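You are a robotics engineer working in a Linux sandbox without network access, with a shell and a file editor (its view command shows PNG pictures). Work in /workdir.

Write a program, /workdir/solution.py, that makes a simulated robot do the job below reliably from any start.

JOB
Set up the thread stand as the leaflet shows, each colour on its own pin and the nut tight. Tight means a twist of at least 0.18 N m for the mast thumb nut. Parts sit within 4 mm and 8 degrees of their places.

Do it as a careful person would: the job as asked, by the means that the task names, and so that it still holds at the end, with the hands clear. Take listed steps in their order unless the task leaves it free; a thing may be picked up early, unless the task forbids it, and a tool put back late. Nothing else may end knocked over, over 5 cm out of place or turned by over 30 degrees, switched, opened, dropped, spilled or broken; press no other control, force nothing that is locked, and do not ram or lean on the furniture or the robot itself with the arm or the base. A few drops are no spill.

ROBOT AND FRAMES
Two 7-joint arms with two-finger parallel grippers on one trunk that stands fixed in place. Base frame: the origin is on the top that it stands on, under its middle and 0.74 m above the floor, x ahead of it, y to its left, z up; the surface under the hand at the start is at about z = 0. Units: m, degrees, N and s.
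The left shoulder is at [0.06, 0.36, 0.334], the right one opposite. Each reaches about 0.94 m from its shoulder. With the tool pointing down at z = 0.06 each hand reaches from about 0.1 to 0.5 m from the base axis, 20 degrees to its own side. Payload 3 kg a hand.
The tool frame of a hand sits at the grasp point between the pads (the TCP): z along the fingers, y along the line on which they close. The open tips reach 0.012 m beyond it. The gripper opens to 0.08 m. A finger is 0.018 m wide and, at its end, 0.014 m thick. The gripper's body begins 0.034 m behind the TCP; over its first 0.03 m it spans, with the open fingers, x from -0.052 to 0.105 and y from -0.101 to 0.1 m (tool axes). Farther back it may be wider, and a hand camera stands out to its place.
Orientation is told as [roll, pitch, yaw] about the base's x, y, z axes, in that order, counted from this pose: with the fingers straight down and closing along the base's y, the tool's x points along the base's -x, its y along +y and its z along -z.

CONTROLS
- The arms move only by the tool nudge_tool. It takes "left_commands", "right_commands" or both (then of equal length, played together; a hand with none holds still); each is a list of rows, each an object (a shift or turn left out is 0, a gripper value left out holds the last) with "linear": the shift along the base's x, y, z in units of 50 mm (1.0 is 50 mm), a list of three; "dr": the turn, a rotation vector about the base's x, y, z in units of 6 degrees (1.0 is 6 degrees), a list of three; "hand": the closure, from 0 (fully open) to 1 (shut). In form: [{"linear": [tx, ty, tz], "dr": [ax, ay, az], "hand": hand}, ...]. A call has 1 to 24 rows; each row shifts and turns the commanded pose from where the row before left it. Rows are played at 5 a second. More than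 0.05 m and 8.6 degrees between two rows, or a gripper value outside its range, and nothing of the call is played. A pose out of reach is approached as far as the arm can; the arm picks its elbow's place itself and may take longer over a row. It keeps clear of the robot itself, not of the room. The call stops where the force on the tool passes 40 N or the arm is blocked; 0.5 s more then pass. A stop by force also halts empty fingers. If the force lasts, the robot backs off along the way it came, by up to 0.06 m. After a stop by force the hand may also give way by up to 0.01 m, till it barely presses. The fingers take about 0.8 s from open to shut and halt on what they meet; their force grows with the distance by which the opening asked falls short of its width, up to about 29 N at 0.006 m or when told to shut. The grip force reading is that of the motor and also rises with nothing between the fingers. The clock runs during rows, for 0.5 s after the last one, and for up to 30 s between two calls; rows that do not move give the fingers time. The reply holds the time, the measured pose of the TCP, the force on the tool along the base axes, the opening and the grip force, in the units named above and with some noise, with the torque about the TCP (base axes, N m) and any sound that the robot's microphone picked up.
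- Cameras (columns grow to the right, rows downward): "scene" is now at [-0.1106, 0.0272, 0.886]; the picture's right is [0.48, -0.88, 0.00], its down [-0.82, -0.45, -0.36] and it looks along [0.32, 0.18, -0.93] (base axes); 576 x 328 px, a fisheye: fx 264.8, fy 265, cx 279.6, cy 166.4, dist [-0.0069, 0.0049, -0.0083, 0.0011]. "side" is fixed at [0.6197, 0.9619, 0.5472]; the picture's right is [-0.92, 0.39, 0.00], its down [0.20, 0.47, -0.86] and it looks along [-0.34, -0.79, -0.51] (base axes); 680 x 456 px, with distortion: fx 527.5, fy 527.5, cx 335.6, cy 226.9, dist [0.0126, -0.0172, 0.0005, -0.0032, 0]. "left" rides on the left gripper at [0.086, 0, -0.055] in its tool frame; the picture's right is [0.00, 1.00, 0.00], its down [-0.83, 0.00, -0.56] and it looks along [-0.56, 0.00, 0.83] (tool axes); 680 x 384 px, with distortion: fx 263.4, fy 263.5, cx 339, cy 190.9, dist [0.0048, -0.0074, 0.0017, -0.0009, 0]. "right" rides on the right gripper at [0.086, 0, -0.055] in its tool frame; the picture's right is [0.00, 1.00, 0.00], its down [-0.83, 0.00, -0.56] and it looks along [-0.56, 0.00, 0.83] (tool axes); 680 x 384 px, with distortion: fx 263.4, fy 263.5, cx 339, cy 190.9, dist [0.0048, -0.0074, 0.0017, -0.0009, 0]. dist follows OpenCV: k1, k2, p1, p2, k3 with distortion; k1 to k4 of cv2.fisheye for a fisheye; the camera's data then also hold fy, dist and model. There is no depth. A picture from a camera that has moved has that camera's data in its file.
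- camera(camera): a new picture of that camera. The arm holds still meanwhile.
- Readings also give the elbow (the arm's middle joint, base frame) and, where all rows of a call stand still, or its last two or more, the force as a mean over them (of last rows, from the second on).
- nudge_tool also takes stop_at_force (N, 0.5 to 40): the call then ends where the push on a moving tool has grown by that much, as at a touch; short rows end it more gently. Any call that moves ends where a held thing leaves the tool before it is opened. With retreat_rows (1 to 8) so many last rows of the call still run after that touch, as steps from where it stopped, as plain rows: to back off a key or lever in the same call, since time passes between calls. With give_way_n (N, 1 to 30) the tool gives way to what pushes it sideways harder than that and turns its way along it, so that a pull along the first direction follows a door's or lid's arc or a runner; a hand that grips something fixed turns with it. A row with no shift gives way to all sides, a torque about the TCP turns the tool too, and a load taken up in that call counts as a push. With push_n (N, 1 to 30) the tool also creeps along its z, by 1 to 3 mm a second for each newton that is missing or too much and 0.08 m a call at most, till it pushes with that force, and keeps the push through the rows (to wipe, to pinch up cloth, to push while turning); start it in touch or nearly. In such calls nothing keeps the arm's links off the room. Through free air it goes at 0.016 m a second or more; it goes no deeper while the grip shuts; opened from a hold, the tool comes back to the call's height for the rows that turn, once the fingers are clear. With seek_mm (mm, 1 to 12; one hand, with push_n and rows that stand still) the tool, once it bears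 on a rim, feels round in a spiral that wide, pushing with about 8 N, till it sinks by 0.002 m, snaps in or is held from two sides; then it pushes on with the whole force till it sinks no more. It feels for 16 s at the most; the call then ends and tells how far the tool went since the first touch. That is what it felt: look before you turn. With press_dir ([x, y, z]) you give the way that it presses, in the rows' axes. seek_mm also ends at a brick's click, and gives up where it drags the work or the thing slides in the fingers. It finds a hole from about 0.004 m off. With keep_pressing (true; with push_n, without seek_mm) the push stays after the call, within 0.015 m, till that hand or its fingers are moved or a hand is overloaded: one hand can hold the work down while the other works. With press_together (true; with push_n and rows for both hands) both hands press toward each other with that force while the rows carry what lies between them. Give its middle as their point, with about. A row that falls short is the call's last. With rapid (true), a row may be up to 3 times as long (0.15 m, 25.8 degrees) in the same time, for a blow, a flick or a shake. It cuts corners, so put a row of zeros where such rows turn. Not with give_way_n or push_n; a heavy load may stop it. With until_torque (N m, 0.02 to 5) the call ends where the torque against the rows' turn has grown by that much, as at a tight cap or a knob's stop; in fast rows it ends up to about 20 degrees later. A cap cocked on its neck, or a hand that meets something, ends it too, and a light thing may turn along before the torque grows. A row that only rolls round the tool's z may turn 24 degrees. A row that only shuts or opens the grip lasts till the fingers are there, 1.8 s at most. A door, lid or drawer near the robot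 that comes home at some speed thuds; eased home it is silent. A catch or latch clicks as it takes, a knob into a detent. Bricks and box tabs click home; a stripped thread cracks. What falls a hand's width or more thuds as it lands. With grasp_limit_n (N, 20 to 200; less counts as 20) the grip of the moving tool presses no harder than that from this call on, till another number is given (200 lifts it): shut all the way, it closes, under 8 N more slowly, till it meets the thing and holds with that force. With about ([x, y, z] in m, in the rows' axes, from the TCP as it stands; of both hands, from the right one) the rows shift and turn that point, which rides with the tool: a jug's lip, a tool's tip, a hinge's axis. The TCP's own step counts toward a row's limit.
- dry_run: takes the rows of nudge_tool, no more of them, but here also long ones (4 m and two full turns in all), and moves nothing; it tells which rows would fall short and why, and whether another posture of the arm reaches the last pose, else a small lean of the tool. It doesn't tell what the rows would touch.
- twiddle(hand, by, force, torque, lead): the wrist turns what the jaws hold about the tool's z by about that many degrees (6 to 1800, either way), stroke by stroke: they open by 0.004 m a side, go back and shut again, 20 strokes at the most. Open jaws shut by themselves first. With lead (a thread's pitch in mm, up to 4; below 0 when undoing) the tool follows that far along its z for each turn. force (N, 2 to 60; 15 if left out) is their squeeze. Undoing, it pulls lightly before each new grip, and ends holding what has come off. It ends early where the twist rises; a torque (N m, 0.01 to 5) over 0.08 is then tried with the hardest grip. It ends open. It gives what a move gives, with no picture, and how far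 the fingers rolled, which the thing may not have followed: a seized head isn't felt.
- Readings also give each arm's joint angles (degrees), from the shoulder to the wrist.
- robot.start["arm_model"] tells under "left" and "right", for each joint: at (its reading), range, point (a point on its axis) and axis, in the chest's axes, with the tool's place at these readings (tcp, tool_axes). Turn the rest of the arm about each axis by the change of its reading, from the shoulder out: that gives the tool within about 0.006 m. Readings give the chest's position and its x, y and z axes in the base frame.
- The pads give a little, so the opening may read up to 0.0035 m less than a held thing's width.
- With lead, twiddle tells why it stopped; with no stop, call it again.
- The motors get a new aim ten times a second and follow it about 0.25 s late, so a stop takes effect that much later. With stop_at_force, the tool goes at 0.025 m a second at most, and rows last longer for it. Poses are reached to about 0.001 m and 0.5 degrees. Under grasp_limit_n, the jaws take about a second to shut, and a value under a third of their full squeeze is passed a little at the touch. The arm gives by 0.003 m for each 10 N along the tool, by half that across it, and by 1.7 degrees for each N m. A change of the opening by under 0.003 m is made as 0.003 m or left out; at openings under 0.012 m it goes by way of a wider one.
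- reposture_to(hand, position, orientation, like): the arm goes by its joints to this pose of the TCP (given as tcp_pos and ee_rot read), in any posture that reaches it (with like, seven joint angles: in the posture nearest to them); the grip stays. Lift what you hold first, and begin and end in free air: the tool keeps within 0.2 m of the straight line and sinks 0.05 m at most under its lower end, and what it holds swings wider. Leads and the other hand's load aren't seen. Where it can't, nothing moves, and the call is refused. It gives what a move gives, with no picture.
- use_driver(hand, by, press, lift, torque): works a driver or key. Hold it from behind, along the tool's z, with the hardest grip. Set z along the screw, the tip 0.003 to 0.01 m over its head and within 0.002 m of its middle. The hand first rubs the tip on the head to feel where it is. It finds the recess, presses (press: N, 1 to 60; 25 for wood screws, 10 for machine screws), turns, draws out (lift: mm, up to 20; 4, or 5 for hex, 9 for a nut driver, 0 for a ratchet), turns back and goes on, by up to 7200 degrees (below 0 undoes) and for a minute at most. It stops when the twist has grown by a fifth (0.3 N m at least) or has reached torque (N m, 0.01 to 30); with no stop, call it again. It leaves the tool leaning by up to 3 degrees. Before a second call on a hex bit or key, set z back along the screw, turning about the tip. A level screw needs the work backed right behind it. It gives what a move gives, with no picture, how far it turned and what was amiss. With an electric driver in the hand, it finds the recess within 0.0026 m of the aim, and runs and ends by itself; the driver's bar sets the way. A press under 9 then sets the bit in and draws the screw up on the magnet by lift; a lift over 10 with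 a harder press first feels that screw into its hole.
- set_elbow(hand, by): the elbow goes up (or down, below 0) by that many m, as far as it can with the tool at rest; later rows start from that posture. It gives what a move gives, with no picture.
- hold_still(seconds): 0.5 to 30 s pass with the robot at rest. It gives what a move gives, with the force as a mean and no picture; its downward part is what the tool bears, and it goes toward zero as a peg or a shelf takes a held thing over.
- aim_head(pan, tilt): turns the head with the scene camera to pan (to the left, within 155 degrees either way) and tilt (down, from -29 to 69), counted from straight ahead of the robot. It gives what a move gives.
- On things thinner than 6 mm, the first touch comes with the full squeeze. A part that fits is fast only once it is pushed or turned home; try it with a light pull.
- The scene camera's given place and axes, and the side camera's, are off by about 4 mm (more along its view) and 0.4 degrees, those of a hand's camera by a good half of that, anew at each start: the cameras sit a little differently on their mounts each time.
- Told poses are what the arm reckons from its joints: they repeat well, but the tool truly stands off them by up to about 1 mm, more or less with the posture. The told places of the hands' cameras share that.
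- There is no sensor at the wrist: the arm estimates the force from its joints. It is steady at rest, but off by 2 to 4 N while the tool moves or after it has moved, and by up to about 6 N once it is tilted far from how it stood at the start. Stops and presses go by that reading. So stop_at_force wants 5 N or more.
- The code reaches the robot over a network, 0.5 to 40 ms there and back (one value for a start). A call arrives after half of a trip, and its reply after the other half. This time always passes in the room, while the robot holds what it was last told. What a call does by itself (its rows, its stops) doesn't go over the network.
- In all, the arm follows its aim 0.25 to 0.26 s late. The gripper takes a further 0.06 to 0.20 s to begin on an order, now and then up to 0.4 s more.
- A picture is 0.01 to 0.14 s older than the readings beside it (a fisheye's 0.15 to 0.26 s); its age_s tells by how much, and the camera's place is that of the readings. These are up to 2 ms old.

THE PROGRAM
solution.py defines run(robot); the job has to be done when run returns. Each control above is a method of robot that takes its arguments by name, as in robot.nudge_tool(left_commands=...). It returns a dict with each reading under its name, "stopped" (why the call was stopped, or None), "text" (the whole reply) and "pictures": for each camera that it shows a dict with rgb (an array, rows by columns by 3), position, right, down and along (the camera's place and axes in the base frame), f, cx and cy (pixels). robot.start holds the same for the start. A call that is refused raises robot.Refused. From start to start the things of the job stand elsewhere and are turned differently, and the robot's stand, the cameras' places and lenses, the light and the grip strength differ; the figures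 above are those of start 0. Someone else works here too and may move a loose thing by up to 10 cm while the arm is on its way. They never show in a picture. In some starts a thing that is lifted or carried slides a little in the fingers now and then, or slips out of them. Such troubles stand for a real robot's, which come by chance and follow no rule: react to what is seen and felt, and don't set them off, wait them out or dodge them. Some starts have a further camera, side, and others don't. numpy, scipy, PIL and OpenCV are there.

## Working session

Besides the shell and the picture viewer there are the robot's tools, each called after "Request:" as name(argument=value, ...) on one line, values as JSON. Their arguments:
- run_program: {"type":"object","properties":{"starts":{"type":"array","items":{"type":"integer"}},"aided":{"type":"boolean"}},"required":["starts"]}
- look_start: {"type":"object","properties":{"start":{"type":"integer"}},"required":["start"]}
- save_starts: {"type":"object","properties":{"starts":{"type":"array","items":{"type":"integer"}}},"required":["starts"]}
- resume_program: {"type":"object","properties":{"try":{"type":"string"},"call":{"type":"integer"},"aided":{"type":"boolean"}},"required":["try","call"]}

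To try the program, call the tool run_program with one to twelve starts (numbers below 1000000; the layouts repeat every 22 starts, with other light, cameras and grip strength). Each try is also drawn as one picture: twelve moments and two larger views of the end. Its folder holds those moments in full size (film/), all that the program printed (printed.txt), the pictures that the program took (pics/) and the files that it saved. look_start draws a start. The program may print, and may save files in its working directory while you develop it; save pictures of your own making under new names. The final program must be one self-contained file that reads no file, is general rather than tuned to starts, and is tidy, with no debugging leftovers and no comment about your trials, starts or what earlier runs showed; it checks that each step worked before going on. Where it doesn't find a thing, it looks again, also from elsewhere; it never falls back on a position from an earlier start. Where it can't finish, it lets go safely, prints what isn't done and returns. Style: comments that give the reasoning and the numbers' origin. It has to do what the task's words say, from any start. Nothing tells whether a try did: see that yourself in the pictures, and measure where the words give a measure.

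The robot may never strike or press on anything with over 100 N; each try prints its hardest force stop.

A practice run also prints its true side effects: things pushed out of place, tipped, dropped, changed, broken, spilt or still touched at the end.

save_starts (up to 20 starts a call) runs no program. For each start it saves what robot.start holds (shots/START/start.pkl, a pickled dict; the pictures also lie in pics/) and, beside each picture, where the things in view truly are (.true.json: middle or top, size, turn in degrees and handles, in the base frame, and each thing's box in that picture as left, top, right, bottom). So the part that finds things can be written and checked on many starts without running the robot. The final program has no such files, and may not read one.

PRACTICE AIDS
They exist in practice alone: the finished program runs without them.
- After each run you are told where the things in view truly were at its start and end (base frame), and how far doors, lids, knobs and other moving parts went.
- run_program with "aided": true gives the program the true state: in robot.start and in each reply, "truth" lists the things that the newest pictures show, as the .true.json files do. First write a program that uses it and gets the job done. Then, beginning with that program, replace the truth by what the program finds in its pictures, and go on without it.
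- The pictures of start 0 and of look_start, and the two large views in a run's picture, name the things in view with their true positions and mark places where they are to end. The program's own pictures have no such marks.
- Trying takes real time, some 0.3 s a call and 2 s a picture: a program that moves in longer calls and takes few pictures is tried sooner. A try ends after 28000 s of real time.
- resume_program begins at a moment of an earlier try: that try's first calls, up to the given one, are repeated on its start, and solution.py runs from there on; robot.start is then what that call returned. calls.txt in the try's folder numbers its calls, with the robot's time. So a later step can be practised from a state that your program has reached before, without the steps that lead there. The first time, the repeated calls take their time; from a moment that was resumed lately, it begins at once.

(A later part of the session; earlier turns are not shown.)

View /workdir/pics/m.png

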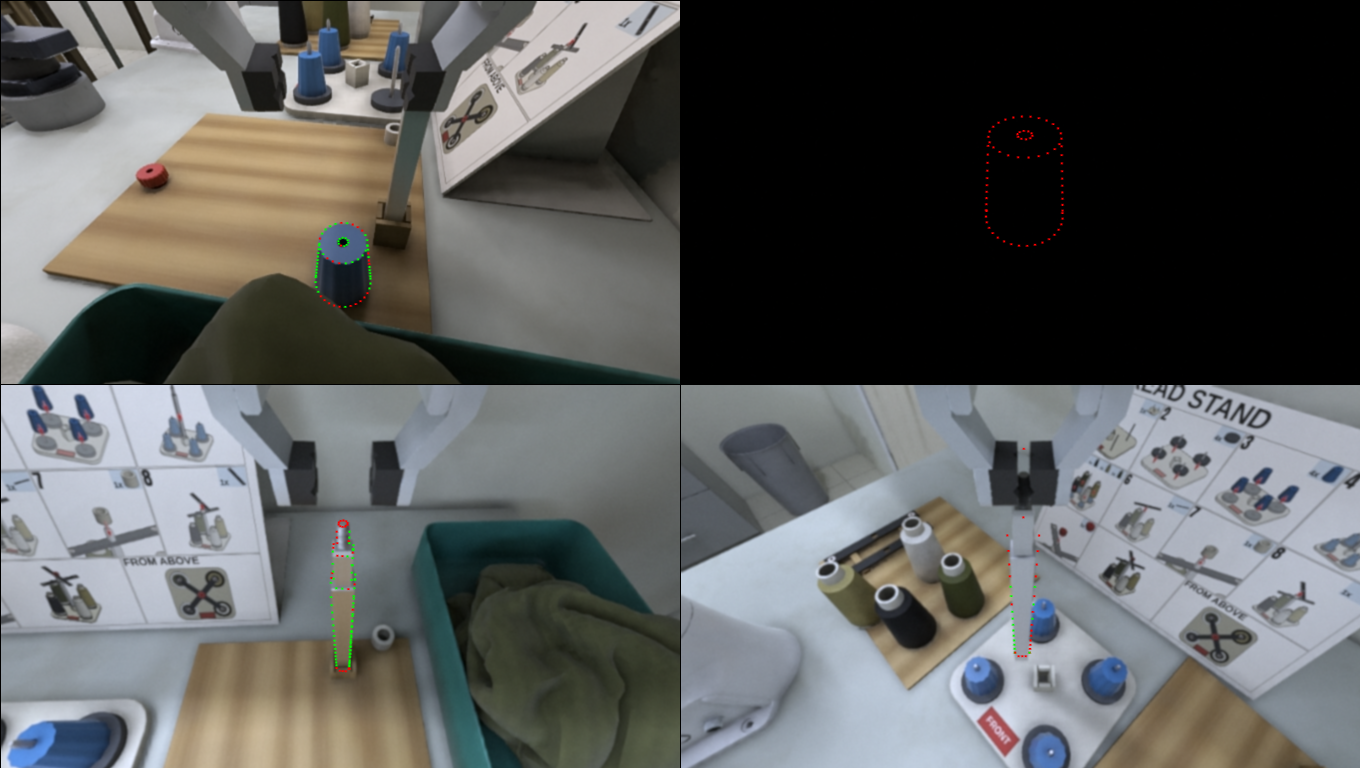

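```bash
cd /workdir; wc -l dev/src/*.py; ls runs
```

```text
  139 dev/src/1_geom.py
  179 dev/src/2_shapes.py
  246 dev/src/3_vision.py
  130 dev/src/4_search.py
  129 dev/src/5_arm.py
  222 dev/src/6_room.py
  150 dev/src/7_grips.py
  158 dev/src/8_rig.py
  221 dev/src/9a_watch.py
  319 dev/src/9b_job.py
 1893 total
003_start0
004_start0
005_start0
006_start22
006_start23
006_start24
006_start25
006_start26
006_start27
006_start28
006_start29
006_start30
006_start31
006_start32
007_start33
007_start34
007_start35
007_start36
007_start37
007_start38
007_start39
007_start40
007_start41
007_start42
007_start43
008_start40
009_start0
010_start0
011_start0
012_start0
013_start0
014_start36
015_start0
016_start4
016_start5
017_start7
018_start4
018_start5
```

```bash
cd /workdir/dev; cat src/1_geom.py src/2_shapes.py src/3_vision.py
```

```text
"""Set up the thread stand as its leaflet shows.

The parts are known shapes. The hand cameras find them by matching those shapes
to the edges in the pictures; a model of the arms and of the workplace chooses
grips and paths that touch nothing else. Every part is looked at before it is
taken, in the hand before it is put on, and again after the hand has let go.

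Lengths are in m and angles in rad, except in the drawings of the parts (mm)
and where a name or a comment says degrees. A pose is a 4 x 4 matrix.
"""
import re
from collections import Counter, namedtuple
from copy import copy

import cv2
import numpy as np
from scipy.optimize import linear_sum_assignment
from scipy.sparse.csgraph import dijkstra
from scipy.spatial.distance import cdist
from scipy.spatial.transform import Rotation

MM = 1e-3
DEG = np.pi / 180
UP = np.array([0.0, 0.0, 1.0])
HANDS = ('left', 'right')
TOOL_DOWN = np.diag([-1.0, 1.0, -1.0])  # the tool's axes at roll = pitch = yaw = 0


# ------------------------------------------------------------------ geometry

def turn(vector):
    return Rotation.from_rotvec(vector).as_matrix()


def turn_of(matrix):
    return Rotation.from_matrix(matrix).as_rotvec()


def about_y(angle):
    return turn([0, angle, 0])


def about_z(angle):
    return turn([0, 0, angle])


def pose(place=(0, 0, 0), axes=np.eye(3)):
    result = np.eye(4)
    result[:3, :3], result[:3, 3] = axes, place
    return result


def shifted(frame, shift):
    return pose(frame[:3, 3] + shift, frame[:3, :3])


def inverse(frame):
    return pose(-frame[:3, 3] @ frame[:3, :3], frame[:3, :3].T)


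def carry(frame, points):
    """Points given in a frame (or in each of a stack of frames), seen from outside it."""
    return points @ np.swapaxes(frame[..., :3, :3], -1, -2) + frame[..., None, :3, 3]


def between(first, second, share):
    swing = turn_of(second[:3, :3] @ first[:3, :3].T)
    return pose(first[:3, 3] + share * (second[:3, 3] - first[:3, 3]),
                turn(share * swing) @ first[:3, :3])


def distance(first, second):
    return np.linalg.norm(first[:3, 3] - second[:3, 3])


def angle_between(first, second):
    return np.arccos(np.clip(first @ second, -1, 1))


def tilt(frame):
    return angle_between(frame[:3, 2], UP)


def heading(frame):
    return np.arctan2(frame[1, 0], frame[0, 0])


def unit(vectors):
    return vectors / (np.linalg.norm(vectors, axis=-1, keepdims=True) + 1e-12)


def ramp(value, low, high):
    return np.clip((value - low) / (high - low), 0, 1)


# A solid is a convex body: rows (n, d) of planes, with n . x + d < 0 inside. All
# have as many planes, so that one product tests points against many of them.
SIDES = 16
NO_SOLIDS = np.zeros((0, SIDES + 2, 4))


def frustum(r0, z0, r1, z1, at=(0, 0)):
    angles = np.arange(SIDES) * 2 * np.pi / SIDES
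    inset = np.cos(np.pi / SIDES)  # inscribed, so that it never hides its own outline
    slope = inset * (r1 - r0) / (z1 - z0)
    normals = np.c_[np.cos(angles), np.sin(angles), np.full(SIDES, -slope)]
    sides = np.c_[normals, slope * z0 - inset * r0 - normals[:, :2] @ at] / np.hypot(1, slope)
    return np.r_[sides, [[0, 0, 1, -z1], [0, 0, -1, z0]]]


def box(low, high):
    planes = np.r_[np.c_[np.eye(3), -np.array(high)], np.c_[-np.eye(3), low]]
    return np.resize(planes, (SIDES + 2, 4))


def placed(solids, frame):
    return np.asarray(solids) @ inverse(frame)


def plane_distances(points, solids):
    flat = solids.reshape(-1, 4)
    return (points @ flat[:, :3].T + flat[:, 3]).reshape(len(points), len(solids), SIDES + 2)


def inside(points, solids):
    return (plane_distances(points, solids).max(axis=2) <= 0).any(axis=1)


def hidden(points, eye, solids):
    """Which points have a solid between them and the eye."""
    near, far = plane_distances(points, solids), plane_distances(eye[None], solids)
    near = near + 0.3 * MM  # a point on a solid's surface is not inside it
    with np.errstate(divide='ignore', invalid='ignore'):
        crossing = near / (near - far)
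    enters = np.where(far < near, crossing, 0).max(axis=2)
    leaves = np.where(far > near, crossing, 1).min(axis=2)
    return (enters < leaves).any(axis=1)


# -------------------------------------------------------------------- shapes

class Shape:
    """The drawing of a part, in mm, standing on z = 0 as it does on the stand.

    It gives the edges that a camera sees, solids that hide or block things,
    spots where the part shows its colour, and points that outline its bulk.
    """

    def __init__(self, name, colour):
        self.name, self.colour = name, colour
        self.points, self.tangents = np.zeros((0, 3)), np.zeros((0, 3))
        self.spots, self.bulk = np.zeros((0, 3)), np.zeros((0, 3))
        self.rounds, self.solids = [], []

    @property
    def height(self):
        return self.bulk[:, 2].max()

    @property
    def radius(self):
        return np.hypot(*self.bulk[:, :2].T).max()

    @staticmethod
    def circle(radius, z, at=(0, 0), count=None):
        count = count or int(np.clip(radius * 1.6, 10, 36))
        angles = np.arange(count) * 2 * np.pi / count
        out = np.c_[np.cos(angles), np.sin(angles), np.zeros(count)]
        return (radius * out + [*at, z]) * MM, np.cross(UP, out)

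    def add(self, points, tangents):
        self.points, self.tangents = np.r_[self.points, points], np.r_[self.tangents, tangents]
        return self

    def ring(self, radius, z, at=(0, 0)):
        return self.add(*self.circle(radius, z, at))

    def line(self, start, end):
        span = np.subtract(end, start)
        count = int(np.clip(np.linalg.norm(span) / 7, 3, 16))
        shares = (np.arange(count)[:, None] + 1) / (count + 1)  # corners are blurred: left out
        return self.add((start + shares * span) * MM, np.tile(unit(span), (count, 1)))

    @staticmethod
    def corners(half_x, half_y, z, at=(0, 0), degrees=0):
        flat = np.array([[1, 1, 0], [-1, 1, 0], [-1, -1, 0], [1, -1, 0]]) * [half_x, half_y, 0]
        return flat @ about_z(degrees * DEG).T + [*at, z]

    def oblong(self, *size, **where):
        corners = self.corners(*size, **where)
        for start, end in zip(corners, np.roll(corners, 1, axis=0)):
            self.line(start, end)
        return self

    def round(self, r0, z0, r1, z1, at=(0, 0), rims=(0, 1)):
        self.rounds.append(np.array([r0, z0, r1, z1, *at]) * MM)
        self.solids.append(frustum(r0 * MM, z0 * MM, r1 * MM, z1 * MM, np.array(at) * MM))
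        for share in np.linspace(0, 1, 2 + int((z1 - z0) / 12)):
            radius = r0 + share * (r1 - r0)
            self.bulk = np.r_[self.bulk, self.circle(radius, z0 + share * (z1 - z0), at, 12)[0]]
        for rim in rims:
            self.ring(*((r0, z0), (r1, z1))[rim], at)
        return self

    def block(self, half_x, half_y, z0, z1, degrees=0, rims=(0, 1)):
        solid = box(np.array([-half_x, -half_y, z0]) * MM, np.array([half_x, half_y, z1]) * MM)
        self.solids.append(placed(solid, pose(axes=about_z(degrees * DEG))))
        for z in np.linspace(z0, z1, 2 + int((z1 - z0) / 12)):
            for reach in np.linspace(half_x, 0, 1 + int(half_x / 12), endpoint=False):
                self.bulk = np.r_[self.bulk, self.corners(reach, half_y, z, degrees=degrees) * MM]
        if z1 - z0 > 10:
            for foot in self.corners(half_x, half_y, z0, degrees=degrees):
                self.line(foot, foot + [0, 0, z1 - z0])
        for rim in rims:
            self.oblong(half_x, half_y, (z0, z1)[rim], degrees=degrees)
        return self

    def paint(self, *circles):
        self.spots = np.concatenate([self.spots] + [self.circle(*c, count=8)[0] for c in circles])
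        return self

    def squeezed(self, width):
        """The drawing of a soft round part that is narrowed to a width (m) along its y."""
        shape, scale = copy(self), np.array([1, width / 2 / self.radius, 1])
        shape.points, shape.tangents, shape.spots = self.points * scale, unit(self.tangents * scale), self.spots * scale
        shape.rounds, shape.solids = [], [solid / np.r_[scale, 1] for solid in self.solids]
        return shape

    def edges(self, eye):
        """Points and tangents of the creases, and of the round bodies' outlines from the eye."""
        points, tangents = [self.points], [self.tangents]
        for r0, z0, r1, z1, x, y in self.rounds:
            level = r0 + (r1 - r0) * (eye[2] - z0) / (z1 - z0)  # the radius at the eye's height
            away = np.hypot(eye[0] - x, eye[1] - y)
            if abs(level) >= away or z1 - z0 < 8 * MM:
                continue
            count = int(np.clip((z1 - z0) / (5 * MM), 2, 14))
            shares = (np.arange(count)[:, None] + 1) / (count + 1)
            for side in (-1, 1):
                angle = np.arctan2(eye[1] - y, eye[0] - x) + side * np.arccos(level / away)
                out = np.array([np.cos(angle), np.sin(angle), 0])
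                span = (r1 - r0) * out + (z1 - z0) * UP
                points.append(r0 * out + [x, y, z0] + shares * span)
                tangents.append(np.tile(unit(span), (count, 1)))
        return np.concatenate(points), np.concatenate(tangents)


# The sizes were measured on the parts, by fitting these drawings to close pictures.
PIN_PITCH, PIN_TOP, PLATE_TOP = 58, 90, 14
LABEL_X = -83  # the base's x runs from its FRONT label to its back


def draw_base():
    shape = Shape('base', 'red').oblong(13, 27, PLATE_TOP, at=(LABEL_X, 0))
    shape.spots = np.concatenate([Shape.corners(9.5, y, PLATE_TOP, at=(LABEL_X, 0)) for y in (8, 22)]) * MM
    shape.solids.append(box([-0.099, -0.099, 0], [0.099, 0.099, 12.5 * MM]))
    shape.block(13.3, 13.3, PLATE_TOP, 44, degrees=45, rims=(0,))  # the mast's socket
    shape.oblong(13.3, 13.3, 45.8, degrees=45).oblong(7.25, 7.25, 42.7, degrees=45)
    for quarter in range(4):
        axes = about_z(quarter * np.pi / 2)
        shape.line(axes @ [99.3, -69, 13], axes @ [99.3, 69, 13])
        points, tangents = Shape.circle(30.3, 13, (69, 69), 20)
        shape.add(points[1:5] @ axes.T, tangents[1:5] @ axes.T)
        shape.round(3, PLATE_TOP, 3, PIN_TOP - 2, (axes @ [PIN_PITCH, PIN_PITCH, 0])[:2], rims=())
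    return shape


def draw_mast():
    shape = Shape('mast', None).block(6.8, 6.8, 0, 176.3).block(4.9, 4.9, 176.3, 203.3, rims=(1,))
    return shape.round(2.9, 203.3, 2.9, 219, rims=()).ring(2, 220)


def draw_arm():
    shape = Shape('guide arm', 'dark').block(93.5, 9.9, 0, 6.2, rims=(1,)).oblong(5.3, 5.3, 6.2)
    for x in (-82, 82):  # the eyelets
        shape.ring(6.1, 6.5, (x, 0)).ring(2.7, 6.5, (x, 0))
    return shape.paint((5, 6.2, (-60, 0)), (5, 6.2, (60, 0)))


BASE, MAST, ARM = draw_base(), draw_mast(), draw_arm()
PAD = Shape('pad', 'dark').round(29, 0, 29, 10).ring(3.8, 10).ring(3.8, 0).paint((20, 10), (20, 0))
HOLDER = (Shape('holder', 'blue').round(20.9, 0, 15, 50).ring(3.1, 50).ring(3.1, 0)
          .paint((9, 50), (18, 25), (12, 0)))
CONE = (Shape('cone', 'pale').round(27.8, 0, 26.4, 11, rims=(0,)).round(30.8, 11, 22.5, 99)
        .round(22.5, 99, 14.5, 104, rims=(1,)).round(14.5, 104, 13, 118, rims=(1,))
        .ring(10, 118).paint((11.5, 118), (13.8, 111)))
SPACER = (Shape('spacer', 'pale').round(12, 0, 12, 18).ring(7.4, 18).ring(7.4, 0)
          .paint((9.7, 18), (12, 9), (9.7, 0)))
NUT = (Shape('nut', 'red').round(7.8, 0, 7.8, 5.7, rims=(0,)).round(12.7, 5.7, 12.7, 15.8)
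       .ring(2.9, 15.8).ring(2.9, 0).paint((8, 15.8), (12.7, 11), (10, 5.7)))
# The wooden socket in which the mast is kept; it is fixed to the workplace.
RACK = Shape("mast's rest", None).block(13.5, 13.5, 0, 30)


class Part:
    def __init__(self, shape, frame):
        self.shape, self.pose = shape, frame
        self.score = 0.0  # how well the last pictures bore it out
        self.tints = []  # a cone's thread, as each picture showed it

    @property
    def middle(self):
        return self.pose[:3, 3] + self.pose[:3, 2] * self.shape.height / 2

    def solids(self):
        return placed(self.shape.solids, self.pose)


def solids_of(parts):
    return np.concatenate([NO_SOLIDS] + [part.solids() for part in parts])


def finger_solids(gap):
    """In the tool's frame: 14 mm thick at the tips, 26 mm at the palm; 1 mm is added round them."""
    finger = box([-0.011, gap / 2 - MM, -0.06], [0.011, 0.1, 0.013])
    finger[6] = np.array([0, 1, 0.26, -gap / 2 - 0.0185]) / np.hypot(1, 0.26)
    return np.array([finger, finger * [1, -1, 1, 1]])


# -------------------------------------------------------------------- vision

BINS = 8  # directions of an edge that the search tells apart


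class Camera:
    """A hand camera. It sits a few mm off its told place; that offset is fitted on the base."""

    def __init__(self):
        self.offset = np.zeros(6)
        self.maps, self.gains = None, None


class View:
    """A picture from a hand camera, freed of its distortion."""

    def __init__(self, picture, camera, tool, gap):
        self.camera, self.tool = camera, tool
        self.focal = np.array([picture['f'], picture.get('fy', picture['f'])])
        self.centre = np.array([picture['cx'], picture['cy']])
        self.size = np.array(picture['rgb'].shape[1::-1])
        if camera.maps is None:
            lens = np.array([[self.focal[0], 0, self.centre[0]], [0, self.focal[1], self.centre[1]], [0, 0, 1]])
            model = cv2.fisheye if 'fisheye' in picture.get('model', '') else cv2
            camera.maps = model.initUndistortRectifyMap(
                lens, np.array(picture.get('dist', [0.0] * 5)), np.eye(3), lens,
                tuple(map(int, self.size)), cv2.CV_32FC1)
        flat = cv2.remap(picture['rgb'].astype(np.float32), *camera.maps, cv2.INTER_CUBIC,
                         borderMode=cv2.BORDER_REPLICATE)
        if camera.gains is None:  # the first picture is mostly grey table: that gives the colour cast
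            colours = flat[::4, ::4].reshape(-1, 3)
            low, high = np.percentile(colours.sum(axis=1), (50, 90))
            grey = np.median(colours[(colours.sum(axis=1) >= low) & (colours.sum(axis=1) <= high)], axis=0)
            camera.gains = grey.mean() / grey
        self.image = np.maximum(cv2.GaussianBlur(flat, (0, 0), 0.6), 0) * camera.gains
        self.grain = np.median(np.linalg.norm(self.image[::3, 1:] - self.image[::3, :-1], axis=2))
        self.light = np.percentile(self.image[::4, ::4].mean(axis=2), 80)  # about the table's level
        axes = turn(turn_of(np.c_[picture['right'], picture['down'], picture['along']]))
        self.told = pose(picture['position'], axes)
        self.screens = placed(finger_solids(gap), tool)  # what rides with the camera and blocks its view
        self.layers = None

    @property
    def pose(self):
        return self.told @ pose(self.camera.offset[:3], turn(self.camera.offset[3:]))

    def clear_step(self, colours):
        """The change of colour over one pixel that is surely an edge, not grain or shading."""
        return 1 + 1.5 * self.grain + 0.025 * np.linalg.norm(colours, axis=-1)

    def pixels(self, local):
        return local[..., :2] / np.maximum(local[..., 2:], 1e-3) * self.focal + self.centre

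    def inside(self, pixels):
        return ((pixels > 6) & (pixels < self.size - 7)).all(axis=-1)

    def sees(self, points, solids):
        frame = self.pose
        seen = self.inside(self.pixels(carry(inverse(frame), points)))
        if seen.any():
            seen[seen] = ~hidden(points[seen], frame[:3, 3], np.r_[solids, self.screens])
        return seen

    def colours(self, points):
        pixels = np.round(self.pixels(carry(inverse(self.pose), points))).astype(int)
        return self.image[pixels[:, 1], pixels[:, 0]]

    def outline(self, part):
        """The part's edges that it does not hide itself: their points, and normals in the picture."""
        frame = self.pose
        eye = carry(inverse(part.pose), frame[None, :3, 3])[0]
        points, tangents = part.shape.edges(eye)
        shown = ~hidden(points, eye, np.array(part.shape.solids))
        to_camera = inverse(frame) @ part.pose
        local, ahead = carry(to_camera, points[shown]), tangents[shown] @ to_camera[:3, :3].T
        along = unit(ahead[:, :2] * local[:, 2:] - local[:, :2] * ahead[:, 2:])
        return carry(frame, local), np.c_[along[:, 1], -along[:, 0]]

    def find_edges(self, pixels, normals, reach):
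        """For each point, the offset along its normal of the likeliest edge, and how clear that is."""
        steps = np.arange(-reach - 1, reach + 1.01, 0.5)
        tangents = normals[:, ::-1] * [-1, 1]
        lines = pixels[:, None] + steps[:, None] * normals[:, None]
        rows = [cv2.remap(self.image, (lines + side * tangents[:, None]).astype(np.float32), None,
                          cv2.INTER_LINEAR, borderMode=cv2.BORDER_REPLICATE) for side in (-1, 0, 1)]
        profile = sum(rows) / 3
        slope = np.linalg.norm(profile[:, 2:] - profile[:, :-2], axis=2)
        askew = np.linalg.norm(rows[2] - rows[0], axis=2)[:, 2:-2] / 2  # an edge that crosses ours
        before, here, after = slope[:, :-2], slope[:, 1:-1], slope[:, 2:]
        clear = (here - askew) / self.clear_step(profile[:, 2:-2])
        clear = np.maximum(clear, 0) * ((here >= after) & (here > before))
        steps = steps[2:-2]
        best = (np.sqrt(clear) * np.exp(-(steps / reach) ** 2)).argmax(axis=1)
        pick = np.arange(len(best)), best
        bend = np.minimum((before - 2 * here + after)[pick], -1e-6)
        offsets = steps[best] + np.clip(0.25 * (before - after)[pick] / bend, -0.5, 0.5)
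        return offsets, ramp(clear[pick], 0.25, 1)

    def search_layers(self):
        """Maps of the edges in each direction, followed by maps of the parts' colours."""
        if self.layers is None:
            image = cv2.GaussianBlur(self.image, (0, 0), 0.6)
            dy, dx = np.gradient(image, axis=(0, 1))
            bright = self.clear_step(image)
            xx, xy, yy = (dx * dx).sum(2), (dx * dy).sum(2), (dy * dy).sum(2)
            slopes = [np.sqrt(np.maximum(c * c * xx + 2 * c * s * xy + s * s * yy, 0)) / bright
                      for c, s in zip(np.cos(np.arange(BINS) * np.pi / BINS), np.sin(np.arange(BINS) * np.pi / BINS))]
            layers = []
            for index, slope in enumerate(slopes):
                edge = ramp(slope - 1.2 * slopes[index - BINS // 2], 0.2, 1).astype(np.float32)
                edge = cv2.GaussianBlur(edge, (0, 0), 0.7)
                layers.append(edge - 0.5 * cv2.blur(edge, (15, 15)))  # clutter matches anything
            layers += [likeness(image, colour, self.light) for colour in COLOURS]
            self.layers = np.array(layers, np.float16)
        return self.layers


COLOURS = ('red', 'blue', 'dark', 'pale')


def likeness(rgb, colour, light):
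    """0 to 1. Ratios are used, with room for casts of 15 %; light is the bright table's level."""
    red, green, blue = np.moveaxis(rgb, -1, 0)
    if colour == 'red':  # wood has red - green = green - blue
        return ramp((red - 2 * green + blue) / (red + green + 20), 0.06, 0.16) * ramp(red / (green + 5), 1.1, 1.3)
    if colour == 'blue':
        return ramp((blue - (red + green) / 2) / (blue + 20), 0.12, 0.25)
    grey = ramp((rgb.max(axis=-1) - rgb.min(axis=-1)) / (rgb.max(axis=-1) + 30), 0.42, 0.28)
    level = rgb.mean(axis=-1) / light
    return grey * (ramp(level, 0.95, 0.7) if colour == 'dark' else ramp(level, 0.25, 0.45))


def slide(view, part, reach, step):
    """Scores of the part's match at level shifts of up to reach from its place."""
    layers, to_camera = view.search_layers(), inverse(view.pose)
    line = np.arange(-reach, reach + step / 2, step)
    shifts = np.stack(np.meshgrid(line, line, [0]), axis=-1).reshape(-1, 3)
    moves = (shifts @ to_camera[:3, :3].T).astype(np.float32)

    def read(points, layer, moves):
        local = carry(to_camera, points).astype(np.float32)[:, None] + moves
        depth = np.maximum(local[..., 2], 1e-3)
        u, v = (local[..., k] / depth * np.float32(view.focal[k]) + np.float32(view.centre[k] + 0.5) for k in (0, 1))
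        inside = (u > 3) & (v > 3) & (u < view.size[0] - 3) & (v < view.size[1] - 3)
        index = (layer * view.size[1] + v.astype(int)) * view.size[0] + u.astype(int)
        values = layers.ravel()[index * inside] * inside
        return values.sum(axis=0, dtype=float) / np.maximum(inside.sum(axis=0), 0.7 * len(points))

    scores = np.ones(len(shifts))
    if part.shape.colour:
        spots = carry(part.pose, part.shape.spots)
        spots = spots[~hidden(spots, view.pose[:3, 3], part.solids())]
        if len(spots):
            scores = ramp(read(spots, BINS + COLOURS.index(part.shape.colour), moves), 0.2, 0.7)
    likely = scores > 0.5
    if likely.any():
        points, normals = view.outline(part)
        bins = np.round(np.arctan2(normals[:, 1], normals[:, 0]) / np.pi * BINS).astype(int) % BINS
        every = 1 + len(points) // 90
        scores[likely] *= read(points[::every], bins[::every, None], moves[likely])
    return shifts, scores * likely


def matches(part, view, reach, solids):
    """Seen edge points of the part, their normals, offsets to the picture's edges, and clearness."""
    points, normals = view.outline(part)
    seen = view.sees(points, solids)
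    points, normals = points[seen], normals[seen]
    if len(points) == 0:
        return points, normals, np.zeros(0), np.zeros(0), 0.0
    pixels = view.pixels(carry(inverse(view.pose), points))
    return (points, normals, *view.find_edges(pixels, normals, reach), seen.mean())


def in_the_way(part, view, others):
    """The solids of those other parts that may hide some of this one."""
    eye = view.pose[:3, 3]

    def cone_of(thing):
        line = thing.middle - eye
        size = np.hypot(thing.shape.radius, thing.shape.height / 2) * 1.2
        return unit(line), np.arcsin(min(1, size / np.linalg.norm(line)))

    line, width = cone_of(part)
    cones = [(other, *cone_of(other)) for other in others if other is not part]
    return solids_of([other for other, to, wide in cones if angle_between(line, to) < width + wide])


def fit(part, views, others, spread, reaches=(4, 3, 2, 2), prior=None, camera=None):
    """Move the part (and a camera's offset, if one is given) till its edges lie on the pictures'.

    spread holds how far the part may stray from the prior pose: three shifts
    and three turns, in the base's axes or, after a matrix, in that one's.
    """
    prior = part.pose.copy() if prior is None else prior
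    axes = np.kron(np.eye(2), spread[0] if len(spread) == 2 else np.eye(3))
    stiff = np.zeros((12, 12))
    stiff[:6, :6] = axes / np.array(spread[1] if len(spread) == 2 else spread) ** 2 @ axes.T
    stiff[6:, 6:] = np.diag(1 / np.repeat([3 * MM, 0.3 * DEG], 3) ** 2)  # the told error of a mount
    screens = [in_the_way(part, view, others) for view in views]
    for reach in reaches:
        rows, errors, weights = [np.zeros((0, 12))], [np.zeros(0)], [np.zeros(0)]
        for view, solids in zip(views, screens):
            points, normals, offsets, clear, _ = matches(part, view, reach, solids)
            frame = view.pose
            local = carry(inverse(frame), points)
            pull = normals * view.focal / local[:, 2:]
            pull = np.c_[pull, -(pull * local[:, :2]).sum(axis=1) / local[:, 2]]  # pixels for each m
            outer = pull @ frame[:3, :3].T
            mount = -np.c_[pull, np.cross(local, pull)] * (view.camera is camera)
            rows.append(np.c_[outer, np.cross(points - part.pose[:3, 3], outer), mount])
            errors.append(offsets)
            # Errors of about 0.3 px are shared along an edge: a view counts as 25 points at most.
            weights.append(clear / 0.3 ** 2 / max(1, clear.sum() / 25))
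        rows, errors, weights = map(np.concatenate, (rows, errors, weights))
        strayed = np.r_[part.pose[:3, 3] - prior[:3, 3], turn_of(part.pose[:3, :3] @ prior[:3, :3].T),
                        camera.offset if camera else np.zeros(6)]
        step = np.zeros(12)
        for scale in reach * np.array([0.6, 0.35, 0.25, 0.2, 0.2]):
            robust = rows.T * (weights / (1 + ((errors - rows @ step) / scale) ** 2))
            step = np.linalg.solve(robust @ rows + stiff, robust @ errors - stiff @ strayed)
        part.pose = pose(part.pose[:3, 3] + step[:3], turn(step[3:6]) @ part.pose[:3, :3])
        if camera:
            camera.offset = camera.offset + step[6:]


def support(part, views, others, slack=0.8):
    """The share of the part's visible edges that the pictures confirm within slack pixels,
    lowered where its colour is wrong; and how much of it they show, in whole views."""
    scores, shares, tints = [], [], []
    for view in views:
        solids = in_the_way(part, view, others)
        _, _, offsets, clear, share = matches(part, view, 2, solids)
        if share < 0.15:
            continue
        scores.append(np.mean(clear * ramp(abs(offsets), 1.5 * slack, 0.5 * slack)))
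        shares.append(share)
        if part.shape.colour:
            spots = carry(part.pose, part.shape.spots)
            spots = spots[view.sees(spots, np.r_[solids, part.solids()])]
            tints.extend(likeness(view.colours(spots), part.shape.colour, view.light))
    if not scores:
        return 0.0, 0.0
    return np.average(scores, weights=shares) * (ramp(np.mean(tints), 0.1, 0.6) if tints else 1), sum(shares)
```

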